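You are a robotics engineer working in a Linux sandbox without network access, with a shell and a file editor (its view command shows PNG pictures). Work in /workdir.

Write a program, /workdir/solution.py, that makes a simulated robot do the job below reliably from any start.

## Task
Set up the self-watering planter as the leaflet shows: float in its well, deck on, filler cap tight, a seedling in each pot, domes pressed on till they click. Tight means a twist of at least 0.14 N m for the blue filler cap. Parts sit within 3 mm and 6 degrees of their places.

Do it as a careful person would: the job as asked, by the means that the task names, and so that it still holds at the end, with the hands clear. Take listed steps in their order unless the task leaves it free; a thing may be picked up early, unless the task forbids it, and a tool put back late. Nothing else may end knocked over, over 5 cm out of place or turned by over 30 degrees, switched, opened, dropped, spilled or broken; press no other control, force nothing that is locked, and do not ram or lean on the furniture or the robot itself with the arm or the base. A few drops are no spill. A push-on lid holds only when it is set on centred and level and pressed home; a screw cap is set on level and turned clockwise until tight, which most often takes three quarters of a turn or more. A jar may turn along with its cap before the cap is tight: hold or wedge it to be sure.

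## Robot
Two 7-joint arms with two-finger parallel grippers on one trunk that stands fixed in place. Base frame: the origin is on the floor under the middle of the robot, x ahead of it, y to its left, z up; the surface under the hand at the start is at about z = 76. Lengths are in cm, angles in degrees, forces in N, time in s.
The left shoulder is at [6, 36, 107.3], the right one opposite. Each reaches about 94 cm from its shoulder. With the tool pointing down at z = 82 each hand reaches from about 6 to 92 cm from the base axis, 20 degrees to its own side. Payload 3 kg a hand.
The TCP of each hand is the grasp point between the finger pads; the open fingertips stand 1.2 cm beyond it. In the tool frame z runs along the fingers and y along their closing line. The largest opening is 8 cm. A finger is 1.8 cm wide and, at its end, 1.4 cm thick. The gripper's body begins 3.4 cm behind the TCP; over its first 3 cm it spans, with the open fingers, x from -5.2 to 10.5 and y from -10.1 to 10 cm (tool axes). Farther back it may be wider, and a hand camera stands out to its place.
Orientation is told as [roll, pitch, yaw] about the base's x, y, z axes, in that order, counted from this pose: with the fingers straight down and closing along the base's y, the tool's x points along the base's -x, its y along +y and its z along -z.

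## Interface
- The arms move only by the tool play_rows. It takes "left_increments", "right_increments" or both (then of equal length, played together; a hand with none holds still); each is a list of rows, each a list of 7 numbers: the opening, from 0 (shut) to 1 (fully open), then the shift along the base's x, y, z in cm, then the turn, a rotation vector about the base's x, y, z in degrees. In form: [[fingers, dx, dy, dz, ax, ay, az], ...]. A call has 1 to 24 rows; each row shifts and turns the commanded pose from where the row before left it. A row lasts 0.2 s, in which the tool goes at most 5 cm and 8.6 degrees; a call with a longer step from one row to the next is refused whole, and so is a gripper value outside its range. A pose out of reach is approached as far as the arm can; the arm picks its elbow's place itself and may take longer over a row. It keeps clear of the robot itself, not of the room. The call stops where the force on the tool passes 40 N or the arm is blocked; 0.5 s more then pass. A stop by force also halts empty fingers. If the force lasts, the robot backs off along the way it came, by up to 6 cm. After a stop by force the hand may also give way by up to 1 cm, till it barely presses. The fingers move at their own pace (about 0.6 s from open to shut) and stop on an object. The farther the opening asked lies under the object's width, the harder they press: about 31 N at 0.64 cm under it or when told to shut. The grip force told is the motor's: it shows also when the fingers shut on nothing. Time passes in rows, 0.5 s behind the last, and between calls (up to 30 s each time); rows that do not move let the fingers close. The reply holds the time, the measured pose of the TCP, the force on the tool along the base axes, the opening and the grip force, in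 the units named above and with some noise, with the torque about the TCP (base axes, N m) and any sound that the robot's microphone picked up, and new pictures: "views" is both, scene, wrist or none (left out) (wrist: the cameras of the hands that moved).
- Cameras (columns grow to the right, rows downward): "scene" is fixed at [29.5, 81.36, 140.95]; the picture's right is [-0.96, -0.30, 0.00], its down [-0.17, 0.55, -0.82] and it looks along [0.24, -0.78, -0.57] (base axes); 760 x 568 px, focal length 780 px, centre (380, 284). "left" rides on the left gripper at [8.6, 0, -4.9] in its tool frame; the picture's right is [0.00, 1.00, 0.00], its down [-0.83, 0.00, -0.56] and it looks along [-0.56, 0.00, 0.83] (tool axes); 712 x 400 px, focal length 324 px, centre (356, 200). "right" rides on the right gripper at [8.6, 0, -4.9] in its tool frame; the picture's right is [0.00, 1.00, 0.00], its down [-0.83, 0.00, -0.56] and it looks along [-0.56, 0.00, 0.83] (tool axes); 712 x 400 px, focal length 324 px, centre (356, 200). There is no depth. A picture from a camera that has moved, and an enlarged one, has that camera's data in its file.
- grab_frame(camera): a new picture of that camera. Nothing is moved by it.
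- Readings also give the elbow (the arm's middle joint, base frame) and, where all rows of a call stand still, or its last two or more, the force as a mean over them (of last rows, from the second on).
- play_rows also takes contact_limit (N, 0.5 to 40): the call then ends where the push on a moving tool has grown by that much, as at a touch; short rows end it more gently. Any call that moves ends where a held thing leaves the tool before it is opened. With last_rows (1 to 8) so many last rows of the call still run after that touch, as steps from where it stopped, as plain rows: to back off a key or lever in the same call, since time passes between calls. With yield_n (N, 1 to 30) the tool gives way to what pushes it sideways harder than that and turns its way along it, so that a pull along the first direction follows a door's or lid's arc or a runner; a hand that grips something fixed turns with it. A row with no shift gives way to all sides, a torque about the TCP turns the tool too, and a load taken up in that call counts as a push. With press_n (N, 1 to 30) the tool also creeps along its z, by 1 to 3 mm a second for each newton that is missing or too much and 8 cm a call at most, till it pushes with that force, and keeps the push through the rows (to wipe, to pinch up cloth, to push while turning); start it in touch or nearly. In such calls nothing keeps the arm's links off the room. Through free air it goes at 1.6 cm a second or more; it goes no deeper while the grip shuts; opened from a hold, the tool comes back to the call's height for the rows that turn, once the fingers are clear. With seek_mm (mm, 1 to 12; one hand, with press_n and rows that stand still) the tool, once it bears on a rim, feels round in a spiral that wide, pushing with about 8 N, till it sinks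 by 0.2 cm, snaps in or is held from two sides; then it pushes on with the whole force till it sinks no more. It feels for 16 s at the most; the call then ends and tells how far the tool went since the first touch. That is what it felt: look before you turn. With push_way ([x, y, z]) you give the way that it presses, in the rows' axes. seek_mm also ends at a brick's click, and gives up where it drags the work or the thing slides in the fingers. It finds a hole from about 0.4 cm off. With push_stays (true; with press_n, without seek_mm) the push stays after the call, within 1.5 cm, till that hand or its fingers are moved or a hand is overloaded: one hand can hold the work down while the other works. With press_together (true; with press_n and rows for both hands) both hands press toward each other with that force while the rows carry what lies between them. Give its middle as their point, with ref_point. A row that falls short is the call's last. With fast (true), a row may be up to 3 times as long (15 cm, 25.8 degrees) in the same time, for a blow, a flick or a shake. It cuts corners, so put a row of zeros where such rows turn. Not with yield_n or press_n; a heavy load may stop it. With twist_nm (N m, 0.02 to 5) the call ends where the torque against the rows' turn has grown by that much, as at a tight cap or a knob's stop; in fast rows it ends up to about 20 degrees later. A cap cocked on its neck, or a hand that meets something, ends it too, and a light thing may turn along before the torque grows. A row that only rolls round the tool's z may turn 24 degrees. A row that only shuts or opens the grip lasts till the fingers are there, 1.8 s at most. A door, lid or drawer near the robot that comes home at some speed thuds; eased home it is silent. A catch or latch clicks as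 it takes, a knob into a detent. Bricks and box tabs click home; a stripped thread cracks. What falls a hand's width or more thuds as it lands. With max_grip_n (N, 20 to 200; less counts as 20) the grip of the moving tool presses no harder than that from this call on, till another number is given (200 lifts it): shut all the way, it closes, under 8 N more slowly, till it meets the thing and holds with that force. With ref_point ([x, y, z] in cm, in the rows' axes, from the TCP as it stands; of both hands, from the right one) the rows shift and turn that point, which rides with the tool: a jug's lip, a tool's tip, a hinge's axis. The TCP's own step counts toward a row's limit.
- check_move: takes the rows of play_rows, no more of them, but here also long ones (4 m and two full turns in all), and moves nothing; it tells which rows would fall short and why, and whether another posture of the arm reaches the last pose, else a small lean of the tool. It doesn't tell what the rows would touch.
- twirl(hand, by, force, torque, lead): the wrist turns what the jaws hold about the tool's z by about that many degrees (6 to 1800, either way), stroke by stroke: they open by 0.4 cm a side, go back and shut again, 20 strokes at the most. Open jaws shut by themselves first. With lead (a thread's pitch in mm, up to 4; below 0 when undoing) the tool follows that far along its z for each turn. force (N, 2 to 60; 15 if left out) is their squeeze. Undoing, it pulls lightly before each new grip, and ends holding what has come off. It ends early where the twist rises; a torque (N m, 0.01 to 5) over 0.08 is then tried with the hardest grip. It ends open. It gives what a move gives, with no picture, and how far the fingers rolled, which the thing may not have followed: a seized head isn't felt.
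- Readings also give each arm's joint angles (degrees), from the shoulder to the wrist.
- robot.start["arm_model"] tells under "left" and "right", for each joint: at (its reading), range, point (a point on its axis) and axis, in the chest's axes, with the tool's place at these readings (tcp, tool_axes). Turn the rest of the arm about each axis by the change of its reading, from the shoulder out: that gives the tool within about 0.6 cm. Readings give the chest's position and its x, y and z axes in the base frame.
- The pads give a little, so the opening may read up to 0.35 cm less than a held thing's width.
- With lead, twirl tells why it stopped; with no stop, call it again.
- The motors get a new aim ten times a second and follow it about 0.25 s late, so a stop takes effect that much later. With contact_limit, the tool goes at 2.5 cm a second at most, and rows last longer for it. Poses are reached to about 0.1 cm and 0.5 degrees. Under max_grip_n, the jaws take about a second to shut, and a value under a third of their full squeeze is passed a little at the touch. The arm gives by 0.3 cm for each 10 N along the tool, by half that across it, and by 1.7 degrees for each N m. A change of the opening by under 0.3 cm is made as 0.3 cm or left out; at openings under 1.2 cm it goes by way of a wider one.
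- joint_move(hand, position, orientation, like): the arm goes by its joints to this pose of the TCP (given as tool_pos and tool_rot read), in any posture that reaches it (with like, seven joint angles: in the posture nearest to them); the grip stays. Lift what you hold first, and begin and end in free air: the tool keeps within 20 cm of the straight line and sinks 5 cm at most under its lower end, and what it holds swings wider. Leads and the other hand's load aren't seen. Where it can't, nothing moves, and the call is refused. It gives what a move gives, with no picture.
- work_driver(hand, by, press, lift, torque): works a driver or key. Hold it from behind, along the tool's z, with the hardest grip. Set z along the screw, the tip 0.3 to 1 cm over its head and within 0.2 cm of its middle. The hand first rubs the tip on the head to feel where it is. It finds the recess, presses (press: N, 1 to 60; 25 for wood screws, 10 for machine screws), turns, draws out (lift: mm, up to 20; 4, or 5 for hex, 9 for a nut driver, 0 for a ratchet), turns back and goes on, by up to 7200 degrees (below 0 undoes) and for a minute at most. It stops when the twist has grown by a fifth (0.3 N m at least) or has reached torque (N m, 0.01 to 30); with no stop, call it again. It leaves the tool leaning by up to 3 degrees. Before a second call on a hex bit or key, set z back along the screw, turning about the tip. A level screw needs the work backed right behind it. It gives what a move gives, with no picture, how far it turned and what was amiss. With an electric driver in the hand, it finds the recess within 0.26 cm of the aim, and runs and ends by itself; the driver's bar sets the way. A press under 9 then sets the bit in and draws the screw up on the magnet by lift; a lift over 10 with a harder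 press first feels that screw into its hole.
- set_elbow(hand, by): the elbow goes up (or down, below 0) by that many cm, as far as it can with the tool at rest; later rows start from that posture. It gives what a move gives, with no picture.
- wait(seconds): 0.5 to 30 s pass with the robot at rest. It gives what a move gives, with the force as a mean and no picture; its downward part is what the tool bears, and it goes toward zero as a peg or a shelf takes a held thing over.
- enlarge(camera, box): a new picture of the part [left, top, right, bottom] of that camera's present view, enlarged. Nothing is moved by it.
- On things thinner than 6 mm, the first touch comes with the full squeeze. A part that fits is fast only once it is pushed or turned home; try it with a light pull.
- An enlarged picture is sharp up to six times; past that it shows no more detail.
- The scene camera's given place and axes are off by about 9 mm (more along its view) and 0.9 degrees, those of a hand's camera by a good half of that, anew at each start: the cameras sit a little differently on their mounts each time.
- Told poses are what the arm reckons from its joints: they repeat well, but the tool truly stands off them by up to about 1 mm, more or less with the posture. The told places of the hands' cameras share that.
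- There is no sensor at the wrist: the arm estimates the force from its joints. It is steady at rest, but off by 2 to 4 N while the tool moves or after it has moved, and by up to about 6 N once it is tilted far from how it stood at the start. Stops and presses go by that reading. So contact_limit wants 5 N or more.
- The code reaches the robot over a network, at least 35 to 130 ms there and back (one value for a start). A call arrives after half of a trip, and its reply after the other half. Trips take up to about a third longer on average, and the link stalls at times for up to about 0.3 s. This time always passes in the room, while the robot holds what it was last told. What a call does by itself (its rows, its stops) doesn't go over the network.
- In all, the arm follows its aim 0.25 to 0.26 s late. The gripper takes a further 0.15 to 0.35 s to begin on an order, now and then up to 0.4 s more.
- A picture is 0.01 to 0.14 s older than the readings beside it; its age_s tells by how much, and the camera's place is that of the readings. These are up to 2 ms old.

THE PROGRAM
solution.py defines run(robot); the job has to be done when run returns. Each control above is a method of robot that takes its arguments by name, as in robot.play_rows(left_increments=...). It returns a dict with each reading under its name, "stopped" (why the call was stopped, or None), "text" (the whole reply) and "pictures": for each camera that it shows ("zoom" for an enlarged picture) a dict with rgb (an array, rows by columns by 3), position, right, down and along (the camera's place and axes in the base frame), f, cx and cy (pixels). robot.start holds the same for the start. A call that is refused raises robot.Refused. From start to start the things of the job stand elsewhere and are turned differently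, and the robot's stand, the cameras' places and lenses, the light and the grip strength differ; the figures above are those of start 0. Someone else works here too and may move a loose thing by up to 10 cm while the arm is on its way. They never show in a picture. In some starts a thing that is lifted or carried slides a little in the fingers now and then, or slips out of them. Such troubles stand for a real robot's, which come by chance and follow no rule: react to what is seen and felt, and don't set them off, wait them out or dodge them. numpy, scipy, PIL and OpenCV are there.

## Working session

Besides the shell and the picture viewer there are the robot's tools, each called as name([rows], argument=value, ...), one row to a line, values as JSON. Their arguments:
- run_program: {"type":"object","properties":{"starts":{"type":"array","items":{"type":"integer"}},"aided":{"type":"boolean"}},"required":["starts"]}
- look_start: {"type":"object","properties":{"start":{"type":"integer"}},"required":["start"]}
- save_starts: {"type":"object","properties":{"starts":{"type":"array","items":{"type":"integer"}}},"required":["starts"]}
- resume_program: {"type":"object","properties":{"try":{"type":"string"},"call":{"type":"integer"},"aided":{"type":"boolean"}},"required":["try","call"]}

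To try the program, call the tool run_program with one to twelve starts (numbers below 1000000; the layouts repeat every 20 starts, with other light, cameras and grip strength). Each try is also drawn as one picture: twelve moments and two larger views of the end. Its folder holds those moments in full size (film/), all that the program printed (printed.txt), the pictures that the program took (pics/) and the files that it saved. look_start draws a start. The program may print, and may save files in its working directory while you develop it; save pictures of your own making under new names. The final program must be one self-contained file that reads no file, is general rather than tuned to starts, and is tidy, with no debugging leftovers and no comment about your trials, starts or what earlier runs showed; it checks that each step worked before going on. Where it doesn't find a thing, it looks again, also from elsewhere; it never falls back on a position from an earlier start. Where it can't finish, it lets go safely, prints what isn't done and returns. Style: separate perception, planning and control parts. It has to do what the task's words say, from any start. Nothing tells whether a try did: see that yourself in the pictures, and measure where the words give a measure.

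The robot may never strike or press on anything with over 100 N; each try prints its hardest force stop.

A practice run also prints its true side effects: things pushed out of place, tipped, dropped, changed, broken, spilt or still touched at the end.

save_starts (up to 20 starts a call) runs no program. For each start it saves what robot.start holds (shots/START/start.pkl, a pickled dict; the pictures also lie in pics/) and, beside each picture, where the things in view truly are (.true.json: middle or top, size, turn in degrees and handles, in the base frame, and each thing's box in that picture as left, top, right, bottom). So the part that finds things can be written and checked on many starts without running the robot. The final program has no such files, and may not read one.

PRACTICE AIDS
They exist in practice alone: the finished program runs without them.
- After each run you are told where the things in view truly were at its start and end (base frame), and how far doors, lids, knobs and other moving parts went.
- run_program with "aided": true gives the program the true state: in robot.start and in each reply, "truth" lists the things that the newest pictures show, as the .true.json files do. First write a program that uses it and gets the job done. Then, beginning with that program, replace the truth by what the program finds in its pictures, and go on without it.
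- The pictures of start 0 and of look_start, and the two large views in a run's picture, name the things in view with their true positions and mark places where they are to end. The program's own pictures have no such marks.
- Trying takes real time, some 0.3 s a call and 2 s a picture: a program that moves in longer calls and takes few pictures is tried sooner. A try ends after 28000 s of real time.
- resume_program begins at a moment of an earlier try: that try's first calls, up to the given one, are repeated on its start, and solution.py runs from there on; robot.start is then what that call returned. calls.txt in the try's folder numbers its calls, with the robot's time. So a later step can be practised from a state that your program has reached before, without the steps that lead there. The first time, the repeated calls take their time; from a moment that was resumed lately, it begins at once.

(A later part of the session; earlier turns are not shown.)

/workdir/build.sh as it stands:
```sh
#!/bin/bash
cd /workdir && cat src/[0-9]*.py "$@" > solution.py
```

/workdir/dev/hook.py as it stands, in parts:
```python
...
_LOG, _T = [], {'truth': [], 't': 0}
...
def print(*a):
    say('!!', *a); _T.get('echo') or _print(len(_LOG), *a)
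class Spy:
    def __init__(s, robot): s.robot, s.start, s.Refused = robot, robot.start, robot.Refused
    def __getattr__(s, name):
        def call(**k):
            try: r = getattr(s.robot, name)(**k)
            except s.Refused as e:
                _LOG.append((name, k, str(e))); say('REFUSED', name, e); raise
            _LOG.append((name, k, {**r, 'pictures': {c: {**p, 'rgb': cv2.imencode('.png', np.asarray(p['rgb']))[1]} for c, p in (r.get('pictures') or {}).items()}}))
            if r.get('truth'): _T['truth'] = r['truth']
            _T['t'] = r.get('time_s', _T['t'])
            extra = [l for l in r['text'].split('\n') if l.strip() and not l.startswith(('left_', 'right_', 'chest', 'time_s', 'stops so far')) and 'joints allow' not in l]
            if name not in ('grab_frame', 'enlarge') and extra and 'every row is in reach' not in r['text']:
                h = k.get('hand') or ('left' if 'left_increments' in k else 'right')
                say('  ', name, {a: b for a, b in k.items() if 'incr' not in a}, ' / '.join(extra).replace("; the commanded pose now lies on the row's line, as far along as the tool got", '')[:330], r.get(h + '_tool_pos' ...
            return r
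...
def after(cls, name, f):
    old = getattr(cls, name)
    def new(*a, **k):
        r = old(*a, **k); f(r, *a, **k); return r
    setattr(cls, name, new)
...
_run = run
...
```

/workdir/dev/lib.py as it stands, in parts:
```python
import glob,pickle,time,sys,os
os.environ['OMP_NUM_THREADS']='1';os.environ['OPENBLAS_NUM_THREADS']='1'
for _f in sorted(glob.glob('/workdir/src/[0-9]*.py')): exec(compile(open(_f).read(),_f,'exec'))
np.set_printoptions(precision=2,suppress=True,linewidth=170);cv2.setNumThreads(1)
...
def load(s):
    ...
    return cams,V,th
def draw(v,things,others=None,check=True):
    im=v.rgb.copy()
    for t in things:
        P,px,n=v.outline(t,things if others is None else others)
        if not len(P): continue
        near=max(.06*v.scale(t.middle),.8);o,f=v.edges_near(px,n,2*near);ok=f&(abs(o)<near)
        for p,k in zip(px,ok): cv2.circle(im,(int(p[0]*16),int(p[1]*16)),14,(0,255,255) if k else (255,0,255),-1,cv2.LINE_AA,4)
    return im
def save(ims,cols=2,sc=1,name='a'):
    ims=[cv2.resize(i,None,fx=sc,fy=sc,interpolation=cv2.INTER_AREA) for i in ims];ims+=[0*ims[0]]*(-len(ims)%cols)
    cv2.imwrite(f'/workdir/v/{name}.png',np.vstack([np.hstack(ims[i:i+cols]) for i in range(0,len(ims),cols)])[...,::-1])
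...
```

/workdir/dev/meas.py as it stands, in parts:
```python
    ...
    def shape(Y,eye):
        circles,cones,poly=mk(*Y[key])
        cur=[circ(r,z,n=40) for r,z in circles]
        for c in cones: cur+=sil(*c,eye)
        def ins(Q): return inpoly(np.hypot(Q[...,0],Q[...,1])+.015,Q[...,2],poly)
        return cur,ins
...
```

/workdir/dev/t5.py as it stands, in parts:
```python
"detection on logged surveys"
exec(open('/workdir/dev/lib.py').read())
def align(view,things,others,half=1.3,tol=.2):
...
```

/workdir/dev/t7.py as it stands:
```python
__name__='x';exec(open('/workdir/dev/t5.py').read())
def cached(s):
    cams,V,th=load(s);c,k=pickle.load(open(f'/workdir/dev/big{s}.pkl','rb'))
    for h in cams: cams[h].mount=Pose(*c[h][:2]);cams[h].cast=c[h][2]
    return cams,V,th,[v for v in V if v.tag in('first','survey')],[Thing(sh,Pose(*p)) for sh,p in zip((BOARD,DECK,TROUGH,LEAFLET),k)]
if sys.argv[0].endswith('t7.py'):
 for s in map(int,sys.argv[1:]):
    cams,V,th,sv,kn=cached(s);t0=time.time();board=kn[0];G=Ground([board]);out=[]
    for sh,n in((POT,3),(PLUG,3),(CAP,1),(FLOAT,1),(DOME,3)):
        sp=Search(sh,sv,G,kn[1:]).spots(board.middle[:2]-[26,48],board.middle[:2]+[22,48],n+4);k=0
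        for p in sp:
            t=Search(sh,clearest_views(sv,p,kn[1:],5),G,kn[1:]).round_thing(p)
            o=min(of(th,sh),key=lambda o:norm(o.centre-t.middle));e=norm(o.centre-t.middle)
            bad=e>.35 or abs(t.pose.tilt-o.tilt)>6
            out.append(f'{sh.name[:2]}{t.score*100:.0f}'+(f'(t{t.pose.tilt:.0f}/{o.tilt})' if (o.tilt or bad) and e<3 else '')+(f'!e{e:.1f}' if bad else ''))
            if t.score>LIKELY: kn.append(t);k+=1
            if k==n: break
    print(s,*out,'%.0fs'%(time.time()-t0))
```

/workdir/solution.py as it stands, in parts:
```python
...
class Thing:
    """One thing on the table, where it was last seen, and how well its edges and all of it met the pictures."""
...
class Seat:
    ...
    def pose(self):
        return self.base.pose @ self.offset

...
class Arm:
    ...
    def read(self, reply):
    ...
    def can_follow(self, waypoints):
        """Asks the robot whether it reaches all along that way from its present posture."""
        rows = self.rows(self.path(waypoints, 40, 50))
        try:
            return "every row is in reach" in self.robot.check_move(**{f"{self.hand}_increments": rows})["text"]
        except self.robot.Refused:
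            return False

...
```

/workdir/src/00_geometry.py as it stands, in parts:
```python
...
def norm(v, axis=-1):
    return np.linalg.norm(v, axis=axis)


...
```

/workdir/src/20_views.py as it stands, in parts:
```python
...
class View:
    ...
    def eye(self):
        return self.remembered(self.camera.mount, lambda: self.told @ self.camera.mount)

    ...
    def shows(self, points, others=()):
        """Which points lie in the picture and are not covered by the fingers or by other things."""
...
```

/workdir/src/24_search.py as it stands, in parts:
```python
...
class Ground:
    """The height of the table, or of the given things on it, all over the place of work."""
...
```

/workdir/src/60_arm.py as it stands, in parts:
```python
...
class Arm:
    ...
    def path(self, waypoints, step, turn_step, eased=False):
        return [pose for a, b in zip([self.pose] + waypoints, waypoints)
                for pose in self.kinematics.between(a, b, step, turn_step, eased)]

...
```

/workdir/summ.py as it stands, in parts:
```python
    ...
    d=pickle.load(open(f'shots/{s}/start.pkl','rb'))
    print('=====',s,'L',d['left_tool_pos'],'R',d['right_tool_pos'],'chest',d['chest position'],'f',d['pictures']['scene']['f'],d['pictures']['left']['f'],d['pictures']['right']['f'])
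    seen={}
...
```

run_program(starts=[8], aided=true)

```text
start 8: the program ran to its end; ended at 761 s after 462 calls; force stops 0; side effects: none; picture: runs/015_start8/film.png
truly, at the start (base frame, cm): white planter trough middle [61.3, 10.0, 80.0], turned -90.0 degrees; cork float middle [81.1, -8.5, 78.8], turned 33.0 degrees; green planter deck middle [72.3, 10.0, 79.3], turned -90.0 degrees; small clay pot middle [54.8, 40.7, 78.0], turned 60.0 degrees; basil seedling plug middle [58.6, 26.7, 80.4], turned 96.0 degrees; small clay pot middle [63.0, 37.8, 79.1], turned 115.0 degrees; basil seedling plug middle [66.5, 29.0, 80.4], turned -90.0 degrees; small clay pot middle [73.7, 36.2, 79.1], turned -90.0 degrees; basil seedling plug middle [73.7, 29.0, 80.4], turned -90.0 degrees; clear dome middle [59.3, -16.2, 79.4], turned -90.0 degrees; clear dome middle [66.5, -16.2, 79.4], turned -90.0 degrees; clear dome middle [81.4, -14.9, 78.3], turned -58.0 degrees; blue filler cap middle [68.9, -6.5, 77.8], turned 54.0 degrees; coffee pot middle [67.0, -31.3, 80.5], turned 90.0 degrees; potting work board middle [66.5, 10.0, 77.1], turned -90.0 degrees; soda bottle middle [92.0, -11.0, 85.7], turned 90.0 degrees
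truly, at the end (base frame, cm): white planter trough middle [61.8, 9.9, 80.0], turned -92.0 degrees; green planter deck middle [61.7, 9.9, 83.4], turned -92.0 degrees; small clay pot middle [61.8, 18.7, 81.9], turned 58.0 degrees; basil seedling plug middle [61.3, 5.9, 83.6], turned 109.0 degrees; small clay pot middle [61.7, 12.3, 81.9], turned 128.0 degrees; basil seedling plug middle [61.5, 12.2, 83.6], turned -62.0 degrees; small clay pot middle [61.5, 5.9, 81.9], turned -48.0 degrees; basil seedling plug middle [61.7, 18.7, 83.6], turned -92.0 degrees; clear dome middle [61.8, 18.7, 86.3], turned -64.0 degrees; clear dome middle [66.6, -16.2, 79.4], turned -90.0 degrees; clear dome middle [81.4, -14.9, 78.3], turned -58.0 degrees; blue filler cap middle [61.4, -0.5, 84.1], turned 114.0 degrees; music box lid middle [66.8, -68.0, 84.0], turned to -0.0 degrees (shut 0.0, open 100.0); coffee pot middle [67.0, -31.3, 80.5], turned 90.0 degrees
truly, parts that move: music box lid turns from 0 (shut) to 100 (open) degrees: -0 at the start, -0 to -0 on the way, -0 at the end; soda stand head slides from 0 (shut) to 150 (open) mm: 0 at the start, 0 to 0 on the way, 0 at the end; coffee mill crank turns from 0 (shut) to 360 (open) degrees: 0 at the start, 0 to 0 on the way, 0 at the end
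276 To put seedling 1 in: the seedling does not sit as it should.
370 To press dome 1 till it clicks: the left arm did not get where it should: it fell short.
380 To press dome 1 till it clicks: the left arm did not get where it should: it fell short.
390 To press dome 1 till it clicks: the left arm did not get where it should: it fell short.
400 To press dome 1 till it clicks: the left arm did not get where it should: it fell short.
410 To press dome 1 till it clicks: the left arm did not get where it should: it fell short.
420 To press dome 1 till it clicks: the left arm did not get where it should: it fell short.
430 To press dome 1 till it clicks: the left arm did not get where it should: it fell short.
440 To press dome 1 till it clicks: the left arm did not get where it should: it fell short.
450 To press dome 1 till it clicks: the left arm did not get where it should: it fell short.
460 To press dome 1 till it clicks: the left arm did not get where it should: it fell short.
460 Not done: press dome 1 till it clicks; set dome 2 on; press dome 2 till it clicks; set dome 3 on; press dome 3 till it clicks.
calls 462 pictures 90 sim 761 real 1558 cpu 42
```

```bash
cd /workdir
sed -n 1,400p runs/015_start8/trace.txt | cut -c1-260 | awk '$2<385'
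```

```text
    0 0 == find the parts
   62 62   large [('work board', [66.6, 9.8, 76.4], 0.69, -90, 1), ('deck', [72.3, 10.0, 79.3], 0.69, -90, 0), ('trough', [61.3, 10.0, 80.0], 0.84, -90, 0), ('leaflet', [86.4, 30.5, 89.7], 0.7, -90, 0)]
   62 62   parts pot [([63.0, 37.8, 79.1], 0.88, 0), ([73.7, 36.2, 79.1], 0.87, 0), ([54.8, 40.7, 78.0], 0.86, 0)] doubt 0
   62 62   parts seedling [([73.7, 29.0, 80.3], 0.86, 0), ([66.5, 29.0, 80.3], 0.85, 0), ([58.6, 26.7, 80.4], 0.81, 0)] doubt 0
   62 62   parts filler cap [([68.9, -6.6, 77.8], 0.86, 0)] doubt 0
   62 62   parts float [([81.1, -8.6, 78.8], 0.75, 0)] doubt 0
   62 62   parts dome [([81.4, -15.0, 78.3], 0.87, 0), ([59.2, -16.3, 79.5], 0.83, 0), ([66.4, -16.3, 79.4], 0.82, 0)] doubt 1
   62 62 == stand the trough firmly
   62 62 == put the float in its well
   62 62 take right float cost 12.0 [80.4 -8.6 81.4] y0 l[ -0. -20.] -> [61.3 -1.1 83.4] y90 l[20. -0.] tilt 0>0
   80 66   refit float 1 s0.72 m0.67 n9 [81.05 -8.49 78.75] t0  err[-0.05  0.01 -0.05] tilt 0.0/0
   85 69   refit float 1 s0.73 m0.69 n4 [81.04 -8.52 78.81] t0  err[-0.06 -0.02  0.01] tilt 0.0/0
   85 69   refit float 2 s0.78 m0.75 n2 [81.04 -8.5  78.79] t0  err[-0.06 -0.   -0.01] tilt 0.0/0
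  102 80   held float m0.70 slid [-0.03  0.03 -0.01] [-0.13 -1.98  0.04]  err[-0.03 -0.07  0.02] tilt 2.1/0
  102 81   base trough ['0.68', '0.68', '0.70'] [61.21  9.92 79.95]  err[-0.09 -0.08 -0.05] tilt 0.4/0 yaw0.0
  111 85   lowered left 0.07 off [-0.04  0.02  0.07] F [-0.7 -0.4 -0.5] op 0.69 dq 43
  115 88   holds float True m0.58 [-0.08 -0.08 -0.03] 0.9  err[-0.05 -0.04 -0.06] tilt 0.8/0
  115 88 == put the deck on
  115 88 take left deck cost 10.4 [72.3  9.2 79.6] y-0 l[-0. -0.] -> [61.2  9.1 83.7] y0 l[-0. -0.] tilt 0>0
  125 95   refit deck 1 s0.84 m0.86 n2 [72.25  9.98 79.36] t0  err[-0.05 -0.02  0.06] tilt 0.2/0 yaw-0.0
  129 98   refit deck 1 s0.81 m0.86 n2 [72.25  9.97 79.35] t0  err[-0.05 -0.03  0.05] tilt 0.2/0 yaw-0.0
  129 98   refit deck 2 s0.87 m0.88 n2 [72.25  9.98 79.36] t0  err[-0.05 -0.02  0.06] tilt 0.2/0 yaw-0.0
  143 108   held deck m0.77 slid [ 0.03  0.   -0.01] [ 0.11 -0.09  0.43]  err[-0.06 -0.06  0.04] tilt 0.2/0 yaw-0.4
  143 109   base trough ['0.79', '0.79', '0.80'] [61.35  9.9  79.95]  err[ 0.05 -0.1  -0.05] tilt 0.3/0 yaw-0.2
  149 113    play_rows {'contact_limit': 6.0} stopped in row 13 (left hand): the force on the tool changed by as much as was asked [61.4, 9.11, 84.23] [0.8, 2.6, 0.7]
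  162 115    play_rows {'press_n': 8, 'seek_mm': 3, 'push_way': [0.00508038181601899, -0.0006192841091184901, -0.9999869030181316]} the left tool went since the first touch: [-0.05, 0.28, -0.54] / stopped in row 6 (left hand): it sank and bears again, or is he
  163 116   lowered left -0.06 off [ 0.02  0.27 -0.06] F [-0.2  1.7 -0.1] op 2.1 dq 8
  167 119   holds deck True m0.85 [-0.06  0.02  0.05] 0.1  err[-0.05 -0.04  0.06] tilt 0.2/0 yaw0.0
  167 119 == set the filler cap on
  167 119 take right filler cap cost 5.9 [68.9 -6.6 78.8] y-75 l[10.  3.] -> [61.3 -0.5 85.7] y-75 l[10.  2.] tilt 0>0
  178 125   refit filler cap 1 s0.73 m0.69 n2 [68.86 -6.59 77.73] t0  err[-0.04 -0.09 -0.07] tilt 0.0/0
  182 128   refit filler cap 1 s0.77 m0.73 n2 [68.87 -6.57 77.72] t0  err[-0.03 -0.07 -0.08] tilt 0.0/0
  182 128   refit filler cap 2 s0.84 m0.81 n2 [68.87 -6.59 77.69] t0  err[-0.03 -0.09 -0.11] tilt 0.0/0
  197 138   held filler cap m0.67 slid [-0.03 -0.01 -0.04] [-0.24  2.1  -0.04]  err[ 0.02 -0.15 -0.13] tilt 1.7/0
  197 139   base deck ['0.78', '0.78', '0.61'] [61.35  9.93 83.42]  err[-0.05 -0.07  0.02] tilt 0.3/0 yaw-0.0
  203 143    play_rows {'contact_limit': 6.0} stopped in row 11 (right hand): the force on the tool changed by as much as was asked [61.12, -0.43, 85.98] [0.4, 0.4, -0.3]
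  208 145    play_rows {'press_n': 8, 'seek_mm': 3, 'push_way': [0.005062481724240726, -0.0007800753636721694, -0.9999868812945584]} the right tool went since the first touch: [0.07, -0.17, -0.56] / stopped in row 6 (right hand): it sank and bears again, or is
  210 146   lowered left -0.13 off [ 0.05 -0.11 -0.13] F [ 0.1  0.6 -0.5] op 3.19 dq 141
  214 149   holds filler cap True m0.73 [ 0.1  -0.06 -0.09] 3.2  err[-0.06 -0.07 -0.12] tilt 2.9/0
  214 149 == tighten the filler cap
  225 154    play_rows {'contact_limit': 6.0} stopped in row 15 (left hand): the force on the tool changed by as much as was asked [61.6, 22.16, 84.13] [2.0, 1.6, -0.5]
  230 159   refit filler cap 1 s0.78 m0.74 n9 [61.16 -0.54 84.54] t4  err[-0.04 -0.04 -0.06] tilt 3.5/0
  235 162   refit filler cap 1 s0.77 m0.74 n2 [61.19 -0.56 84.55] t3  err[-0.01 -0.06 -0.05] tilt 3.0/0
  235 162   refit filler cap 2 s0.84 m0.81 n2 [61.18 -0.56 84.52] t3  err[-0.02 -0.06 -0.08] tilt 3.1/0
  279 168    twirl {'hand': 'right', 'by': 360, 'force': 25, 'torque': 0.25, 'lead': 3} fingers rolled: 360.0 / strokes: 4 [61.21, -0.54, 85.02] [1.1, 0.4, -1.1]
  319 169    twirl {'hand': 'right', 'by': 360, 'force': 25, 'torque': 0.25, 'lead': 3} fingers rolled: 323.0 / strokes: 5 / stopped: the twist at the wrist rose to the torque asked for [61.08, -0.61, 84.77] [1.0, 1.4, -1.5]
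  323 171 == put pot 1 in
  323 171 take left pot cost 2.2 [54.8 40.7 80.5] y0 l[-0.  0.] -> [61.6 18.7 84. ] y-1 l[-1.  3.] tilt 0>3
  334 177   refit pot 1 s0.80 m0.80 n2 [54.74 40.65 77.99] t0  err[-0.06 -0.05 -0.01] tilt 0.0/0
  338 180   refit pot 1 s0.79 m0.80 n2 [54.76 40.64 78.02] t0  err[-0.04 -0.06  0.02] tilt 0.0/0
  338 180   refit pot 2 s0.83 m0.84 n2 [54.75 40.64 78.01] t0  err[-0.05 -0.06  0.01] tilt 0.0/0
  352 190   held pot m0.78 slid [ 0.04 -0.03 -0.01] [ 0.09  0.1  -0.  ]  err[-0.05 -0.03  0.03] tilt 3.2/3
  352 191   base deck ['0.64', '0.63', '0.67'] [61.27  9.95 83.49]  err[-0.03 -0.05  0.09] tilt 3.1/0 yaw0.0
  361 195   lowered left 0.10 off [0.03 0.12 0.1 ] F [ 1.5 -0.2  1.9] op 4.6 dq 16
  365 198   holds pot True m0.79 [-0.14  0.23  0.1 ] 3.0  err[-0.03 -0.07  0.  ] tilt 0.1/0
  365 198 == put pot 2 in
  365 198 take left pot cost 2.7 [63.  37.8 81.6] y-60 l[-0.  0.] -> [61.4 12.4 84.4] y-17 l[-1.  3.] tilt 0>3
  369 202   refit pot 1 s0.80 m0.82 n2 [63.05 37.8  79.11] t0  err[-0.05  0.    0.01] tilt 0.0/0
  374 205   refit pot 1 s0.80 m0.81 n2 [63.06 37.83 79.11] t0  err[-0.04  0.03  0.01] tilt 0.0/0
  374 205   refit pot 2 s0.83 m0.85 n2 [63.05 37.82 79.12] t0  err[-0.05  0.02  0.02] tilt 0.0/0
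  389 215   held pot m0.74 slid [ 0.04 -0.02 -0.02] [ 0.23  0.13 -0.  ]  err[-0.05  0.05  0.04] tilt 3.5/3
  389 216   base deck ['0.60', '0.58', '0.65'] [61.25 10.   83.42]  err[-0.05 -0.    0.02] tilt 3.1/0 yaw-0.5
  398 220   lowered left 0.18 off [ 0.05 -0.02  0.18] F [2.2 1.9 3.2] op 4.51 dq 20
  401 223   holds pot True m0.81 [-0.02  0.22  0.06] 3.1  err[-0.06 -0.03 -0.02] tilt 0.1/0
  401 223 == put pot 3 in
  401 223 take left pot cost 6.0 [73.7 36.2 81.6] y0 l[-0.  0.] -> [61.2  6.  84.4] y43 l[-1.  3.] tilt 0>3
  405 227   refit pot 1 s0.81 m0.81 n2 [73.73 36.2  79.09] t0  err[-0.07  0.   -0.01] tilt 0.0/0
  409 230   refit pot 1 s0.82 m0.83 n2 [73.73 36.17 79.11] t0  err[-0.07 -0.03  0.01] tilt 0.0/0
  409 230   refit pot 2 s0.85 m0.86 n2 [73.73 36.19 79.11] t0  err[-0.07 -0.01  0.01] tilt 0.0/0
  423 240   held pot m0.78 slid [ 0.01  0.03 -0.03] [-0.03  0.03  0.  ]  err[-0.05 -0.12  0.04] tilt 3.3/3
  423 241   base deck ['0.63', '0.63', '0.65'] [61.3   9.96 83.28]  err[ 0.   -0.04 -0.12] tilt 3.1/0 yaw-0.3
  433 246   lowered left 0.22 off [-0.02  0.02  0.22] F [1.8 2.6 4.6] op 4.64 dq 6
  437 249   holds pot True m0.84 [-0.14  0.12  0.12] 3.1  err[-0.04 -0.05 -0.01] tilt 0.1/0
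  437 249 == put seedling 1 in
  437 249 take left seedling cost 4.9 [73.7 29.  82. ] y-0 l[ 0. -0.] -> [61.8 18.9 85.1] y-2 l[-1.  3.] tilt 0>3
  442 253   refit seedling 1 s0.72 m0.71 n2 [73.79 28.97 80.33] t0  err[-0.01 -0.03 -0.07] tilt 0.0/0
  446 256   refit seedling 1 s0.74 m0.72 n2 [73.79 28.97 80.36] t0  err[-0.01 -0.03 -0.04] tilt 0.0/0
  446 256   refit seedling 2 s0.80 m0.79 n2 [73.78 28.97 80.37] t0  err[-0.02 -0.03 -0.03] tilt 0.0/0
  460 266   held seedling m0.71 slid [ 0.03 -0.04 -0.07] [-0.02 -1.12  0.  ]  err[-0.05  0.01  0.06] tilt 1.9/3
  460 267   base pot ['0.50', '0.44', '0.73'] [61.38 18.92 81.72]  err[-0.12 -0.08 -0.18] tilt 3.1/0
  470 272    play_rows {'contact_limit': 6.0} stopped in row 4 (left hand): the force on the tool changed by as much as was asked [61.72, 18.92, 85.4] [1.4, 0.8, 1.4]
  471 273   lowered left 0.29 off [ 0.07 -0.02  0.29] F [1.3 0.9 1.3] op 3.19 dq 16
  475 276   holds seedling False m0.50 [-0.42  0.11  0.07] 2.2  err[-0.4   0.05 -0.09] tilt 2.3/0
  475 276 !! To put seedling 1 in: the seedling does not sit as it should.
  484 285   parts seedling [([66.5, 29.0, 80.3], 0.85, 0), ([58.6, 26.7, 80.4], 0.81, 0), ([61.4, 18.9, 83.6], 0.65, 2)] doubt 0
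  484 285   holds seedling True m0.71 [0.01 0.08 0.16] 3.2  err[-0.05 -0.   -0.02] tilt 1.6/0
  484 285 == put seedling 2 in
  484 285 take left seedling cost 6.2 [66.5 29.  82. ] y15 l[ 0. -0.] -> [61.4 12.4 85.1] y-32 l[-1.  3.] tilt 0>3
  491 289   refit seedling 1 s0.74 m0.75 n2 [66.59 28.98 80.33] t0  err[-0.01 -0.02 -0.07] tilt 0.0/0
  495 292   refit seedling 1 s0.72 m0.72 n9 [66.61 28.97 80.35] t0  err[ 0.01 -0.03 -0.05] tilt 0.0/0
  495 292   refit seedling 2 s0.79 m0.80 n2 [66.6  28.98 80.35] t0  err[-0.   -0.02 -0.05] tilt 0.0/0
  509 302   held seedling m0.67 slid [ 0.04 -0.02 -0.07] [-0.4  -0.99 -0.  ]  err[-0.04 -0.02  0.01] tilt 2.6/3
  509 303   base pot ['0.64', '0.63', '0.78'] [61.21 12.35 81.97]  err[-0.19 -0.15  0.07] tilt 3.1/0
  519 308   lowered left 0.02 off [-0.04  0.01  0.02] F [1.4 0.8 2.1] op 3.13 dq 5
  523 311   holds seedling True m0.56 [-0.21 -0.11 -0.03] 1.2  err[-0.14 -0.15  0.06] tilt 2.2/0
  523 311 == put seedling 3 in
  523 311 take left seedling cost 7.2 [58.6 26.7 82.1] y-60 l[ 0. -0.] -> [61.2  6.1 85.5] y-107 l[-1.  3.] tilt 0>3
  528 315   refit seedling 1 s0.71 m0.72 n9 [58.65 26.68 80.37] t0  err[-0.05 -0.02 -0.03] tilt 0.0/0
  533 318   refit seedling 1 s0.66 m0.66 n9 [58.67 26.68 80.38] t0  err[-0.03 -0.02 -0.02] tilt 0.0/0
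  533 318   refit seedling 2 s0.75 m0.75 n2 [58.66 26.68 80.38] t0  err[-0.04 -0.02 -0.02] tilt 0.0/0
  547 328   held seedling m0.66 slid [ 0.09 -0.   -0.06] [ 0.02 -1.08  0.  ]  err[-0.1   0.    0.03] tilt 2.7/3
  547 329   base pot ['0.55', '0.61', '0.67'] [60.95  6.15 82.24]  err[-0.25  0.05  0.34] tilt 3.1/0
  557 334   lowered left -0.06 off [-0.   -0.08 -0.06] F [2.  0.2 1.5] op 3.17 dq 5
  561 337   holds seedling True m0.56 [-0.05  0.29 -0.07] 2.2  err[-0.21  0.14  0.27] tilt 3.1/0
  561 337 == set dome 1 on
  561 337 take left dome cost 8.0 [ 59.2 -16.2  79.8] y-30 l[-5. -9.] -> [61.7 19.  86.8] y-17 l[-4. -7.] tilt 0>3
  566 341   refit dome 1 s0.79 m0.81 n2 [ 59.31 -16.19  79.43] t0  err[-0.09  0.01  0.03] tilt 0.0/0
  570 344   refit dome 1 s0.74 m0.74 n2 [ 59.31 -16.21  79.43] t0  err[-0.09 -0.01  0.03] tilt 0.0/0
  570 344   refit dome 2 s0.80 m0.81 n2 [ 59.31 -16.2   79.42] t0  err[-0.09 -0.    0.02] tilt 0.0/0
  586 354   held dome m0.68 slid [-0.14 -0.    0.1 ] [-0.15 -0.49  0.02]  err[ 0.12 -0.03 -0.15] tilt 2.4/3
  586 355   base pot ['0.59', '0.59', '0.75'] [61.29 18.9  81.96]  err[-0.21 -0.1   0.06] tilt 3.1/0
  595 359   lowered left -0.03 off [-0.04  0.04 -0.03] F [-0.7  1.8  0.6] op 4.72 dq 3
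  599 362   holds dome True m0.74 [ 0.05 -0.02  0.01] 1.8  err[-0.01  0.01  0.01] tilt 1.3/0
  599 362 == press dome 1 till it clicks
  607 366    play_rows {'contact_limit': 6.0} stopped in row 14 (left hand): the force on the tool changed by as much as was asked [61.83, 18.95, 89.96] [1.6, 0.4, 1.4]
  612 369    play_rows {'press_n': 20} heard: snap [61.88, 18.94, 89.83] [-2.1, 2.2, 19.6]
  614 370 !! To press dome 1 till it clicks: the left arm did not get where it should: it fell short.
  620 374    play_rows {'contact_limit': 6.0} stopped in row 16 (left hand): the force on the tool changed by as much as was asked [61.66, 18.92, 89.86] [0.8, 2.3, 0.8]
  630 380 !! To press dome 1 till it clicks: the left arm did not get where it should: it fell short.
  636 384    play_rows {'contact_limit': 6.0} stopped in row 14 (left hand): the force on the tool changed by as much as was asked [61.77, 18.93, 89.86] [0.6, 1.4, 2.8]
```

```bash
cd /workdir && python - <<'EOF'
import os,glob,pickle,numpy as np
st,L=pickle.load(open('runs/015_start8/log.pkl','rb'))
f=sorted(glob.glob('runs/015_start8/pics/*.png'));t=[os.path.getmtime(x) for x in f]
print(len(f),[round(x-t[0]) for x in t[::4]])
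for i,(n,k,r) in enumerate(L):
    if n=='play_rows' and i in(63,68,78,84,88,121,136,146,166,170,173,368,369): 
        h='left' if 'left_increments' in k else 'right';print(i,h,r[h+'_tool_pos'],r[h+'_tool_rot'],r[h+'_joint angles'],r[h+'_elbow'],np.sum(k[h+'_increments'],0)[1:4].round(2))
print(L[144][2]['text'][-420:]);print(st['arm_model']['right']['range'])
EOF
```

```text
93 [0, 0, 0, 0, 0, 0, 0, 0, 0, 0, 0, 0, 0, 0, 0, 0, 0, 0, 0, 0, 0, 0, 0, 0]
63 right [77.24, -8.66, 89.91] [0.1, -20.0, -0.1] [5.8, 43.3, 19.2, 88.2, -34.4, 35.3, 43.8] [32.88, -30.49, 124.91] [ 39.34  39.36 -18.14]
78 right [61.16, -1.0, 87.96] [-0.4, -20.1, 90.0] [-21.5, 46.5, 54.4, 110.6, -32.4, 33.9, -43.5] [32.89, -39.41, 125.62] [ 0.    0.   -0.75]
84 right [61.16, -1.09, 83.4] [-0.2, -18.1, 89.9] [-16.8, 49.5, 48.7, 109.0, -35.4, 31.7, -41.9] [34.2, -38.0, 123.7] [-0.05  0.01 -3.1 ]
136 right [61.35, -0.44, 88.24] [0.2, 9.9, -14.9] [-117.1, -42.7, 141.0, 93.6, 36.8, 63.9, 25.0] [22.49, -15.1, 126.2] [-7.55  6.23  6.09]
146 right [61.21, -0.56, 85.41] [0.0, 7.8, -15.6] [-115.5, -45.1, 140.4, 95.5, 38.9, 59.4, 24.4] [22.3, -13.99, 125.1] [0. 0. 0.]
166 right [61.25, -0.57, 85.13] [-0.5, 2.9, 0.3] [-112.2, -45.2, 138.7, 98.1, 36.9, 54.2, 10.4] [21.2, -13.31, 125.2] [ 0.02 -0.02  0.01]
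170 left [61.53, 22.19, 90.59] [-0.3, 0.0, 88.8] [-3.4, 17.8, 17.6, 122.4, -8.4, 40.6, 108.6] [23.31, 34.49, 135.0] [-0.02 -0.02  7.  ]
368 left [61.88, 18.94, 89.83] [-0.9, 2.6, -2.5] [7.6, 20.8, 9.4, 117.8, -2.6, 44.1, 15.8] [24.5, 32.2, 133.99] [0. 0. 0.]
369 left [61.8, 19.04, 92.86] [-0.8, 3.0, -3.0] [7.3, 17.7, 9.7, 117.1, -2.0, 48.3, 14.9] [23.0, 32.41, 134.9] [0.08 0.07 4.12]
0.4, 95.5, 38.9, 59.4, 24.4]
right_elbow: [22.3, -13.99, 125.1]
right joints allow a turn about the tool's z of: [100.0, -240.0]
the right tool went since the first touch: [0.07, -0.17, -0.56]
chest position: [-0.01, 0.01, 107.29]
chest axes: [[1.0, 0.0, 0.0], [0.0, 1.0, 0.0], [0.0, 0.0, 1.0]]
stopped in row 6 (right hand): it sank and bears again, or is held from two sides; the commanded pose is now the measured one
[[-164.0, 164.0], [-99.0, 99.0], [-164.0, 164.0], [6.0, 174.0], [-164.0, 164.0], [-33.0, 179.0], [-209.0, 119.0]]
```

View /workdir/runs/015_start8/film.png

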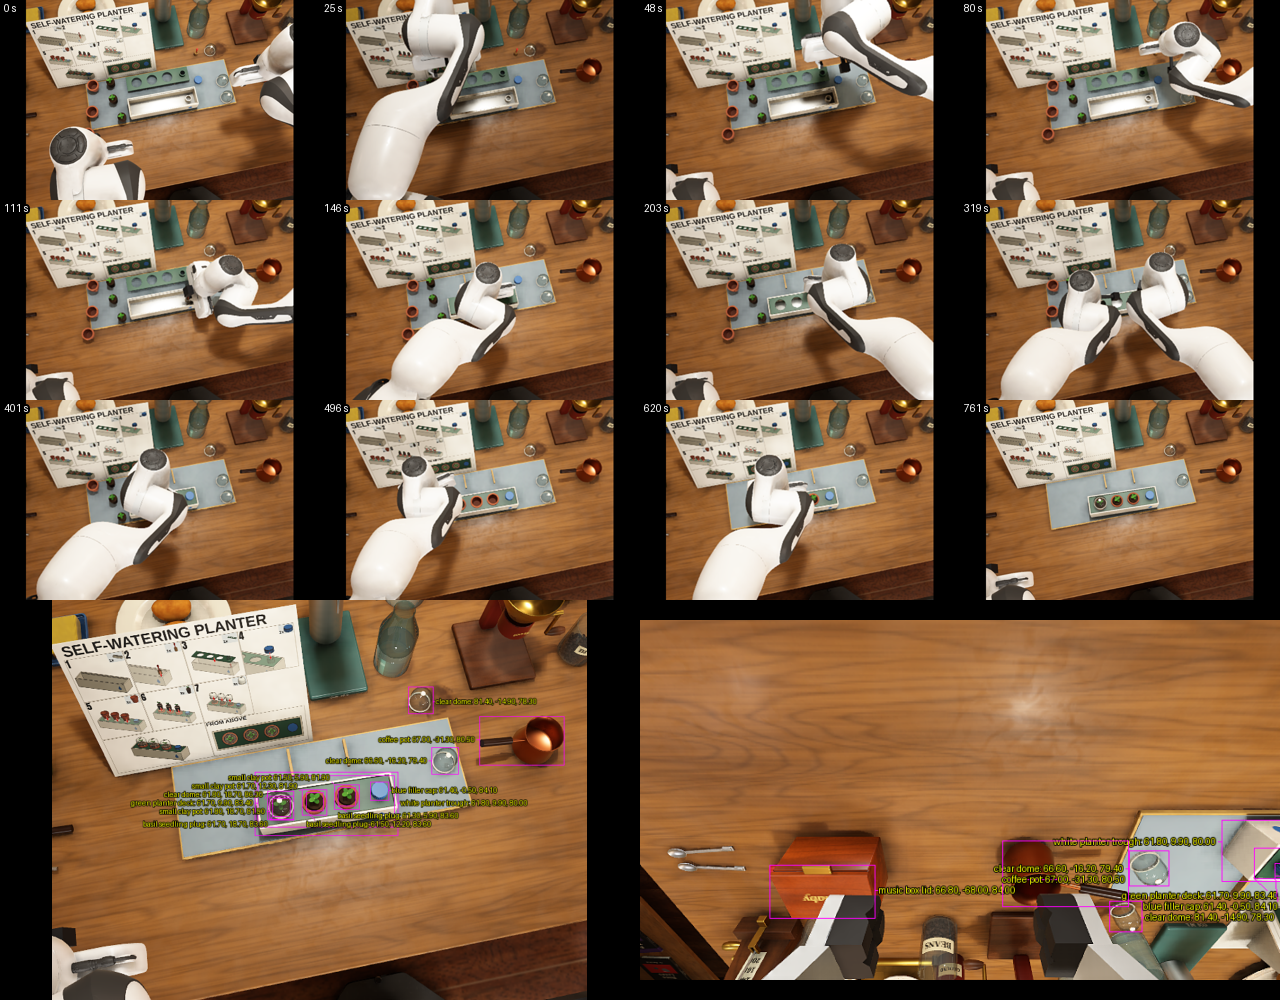

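```bash
cd /workdir && cat > dev/replay.py <<'EOF'
"replay.py RUN [own] [calls...] : runs the program against a logged try; draws the last fit made after each given call"
import sys,glob,os,pickle
os.environ['OMP_NUM_THREADS']='1';os.environ['OPENBLAS_NUM_THREADS']='1'
RUN=glob.glob(f'/workdir/runs/{sys.argv[1]}*')[0];ARG=sys.argv[2:]
if 'own' in ARG: ARG.remove('own');exec(compile(open(RUN+'/solution.py').read(),'sol','exec'))
else:
    for _f in sorted(glob.glob('/workdir/src/[0-9]*.py'))+['/workdir/dev/hook.py']: exec(compile(open(_f).read(),_f,'exec'))
_s=open('/workdir/dev/lib.py').read();exec(_s[_s.index('def draw'):])
WANT=[int(a) for a in ARG if a.isdigit()];FITS={};STATE={}
class End(BaseException): pass
class Replay:
    class Refused(Exception): pass
    def __init__(s): s.start,s.log=pickle.load(open(RUN+'/log.pkl','rb'));s.i=0
    def __getattr__(s,name):
        def call(**k):
            if s.i>=len(s.log) or (WANT and s.i>=max(WANT)): raise End
            while s.log[s.i][0]!=name or (name=='play_rows' and set(k)!=set(s.log[s.i][1])):
                if name=='check_move': return dict(text='every row is in reach')
                if name=='play_rows' and s.log[s.i][0]!='check_move' and not (s.log[s.i][0]=='play_rows' and len(s.log[s.i][1])==1): _LOG.append(None) if 0 else 0;return s.last
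                s.i+=1;_LOG.append(('skip',))
                if s.i>=len(s.log): raise End
            r=s.log[s.i][2];s.i+=1
            if isinstance(r,str): raise s.Refused(r)
            if 'left_tool_pos' in r: s.last=r
            return {**r,'pictures':{c:{**p,'rgb':cv2.imdecode(p['rgb'],-1)} for c,p in r['pictures'].items()}}
        return call
def keep(r,s,b):
    if len(_LOG) in WANT: FITS.setdefault((len(_LOG),s.shape.name,id(s.views[-1]),len(s.views)),[]).append((r,s.views,[Thing(o.shape,o.pose) for o in s.others]))
after(Search,'fitted',keep)
after(Job,'__init__',lambda r,s,*a:STATE.update(job=s))
_T['echo']=True
if 'quiet' in ARG: _print=lambda *a:None
try: _run(Spy(Replay()))
except End: pass
import builtins;print=builtins.print
def overlays():
    ims=[]
    for k,c in FITS.items():
        t,vs,oth=max(c,key=lambda c:c[0].score)
        if len(vs)==1 or 'all' in ARG:
            for v in vs[-2:]:
                im=draw(v,[t],oth);cv2.putText(im,f'{k[0]} {k[1]} s{t.score:.2f} m{t.match:.2f} t{t.pose.tilt:.0f}',(4,16),0,.55,(255,255,0),2);ims.append(im)
    return ims
if WANT and sys.argv[0].endswith('replay.py'): save(overlays(),2,1 if len(FITS)<7 else .8)
EOF
python dev/replay.py 015 own quiet 80 128 138 266 354
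```

```text
(no output)
```

View /workdir/v/a.png

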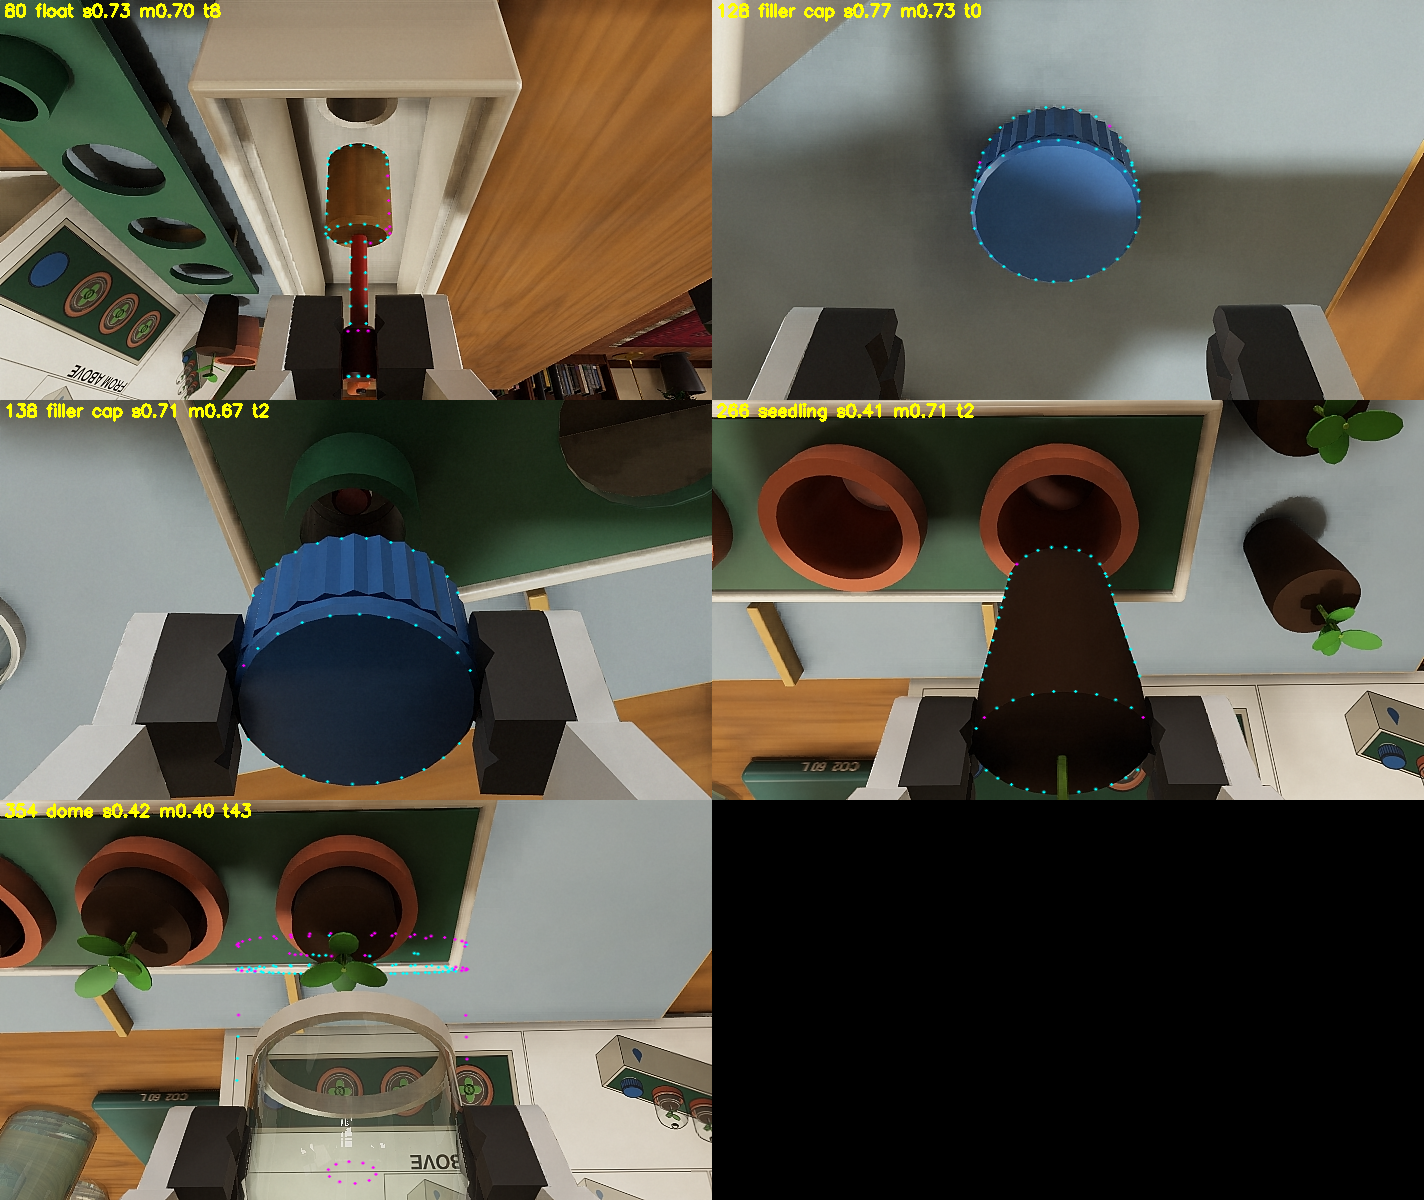

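```bash
cd /workdir && cat > dev/t12.py <<'EOF'
"mean edge strength over (r,z) of rings round upright parts, near and far side apart"
__name__='x';exec(open('/workdir/dev/t7.py').read().split("if sys.argv")[0])
import matplotlib
EOF
cat > dev/t12.py <<'EOF'
__name__='x';exec(open('/workdir/dev/t7.py').read().split("if sys.argv")[0])
D={}
for s in range(0,20):
    cams,V,th,sv,kn=cached(s);G=Ground(kn[:1]);G.heights=np.where(G.heights>76.5,77.1,76).astype(np.float32)
    for t in th:
        if not t.shape.round or t.tilt>0: continue
        z=[v for v in V if v.aim is not None and v.tag not in('cal','survey','first') and norm(np.array(v.aim)-t.centre)<.3 and v.shows(t.centre[None])[0]]
        if len(z)==2 and len(D.get(t.name,[]))<16:
            p=t.pose.p.copy();p[2]=77.1 if p[2]>76.5 else 76;D.setdefault(t.name,[]).append((p,[(v.eye.p,v.eye.R,v.f,v.centre,v.rgb) for v in z]))
pickle.dump(D,open('/workdir/dev/close.pkl','wb'))
ims=[]
for n in('filler cap','float','seedling'):
    for k in (0,3,5,8):
        rgb=D[n][k][1][1][4];c=(np.clip((rgb[100:300,276:436]/255.)**.7*280,0,255)).astype(np.uint8) if n=='filler cap' else (np.clip((rgb[50:350,236:476]/255.)**.6*280,0,255)).astype(np.uint8)
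        ims.append(cv2.resize(c,(360,450),interpolation=cv2.INTER_CUBIC))
save(ims[:8],4)
EOF
python dev/t12.py
```

```text
(no output)
```

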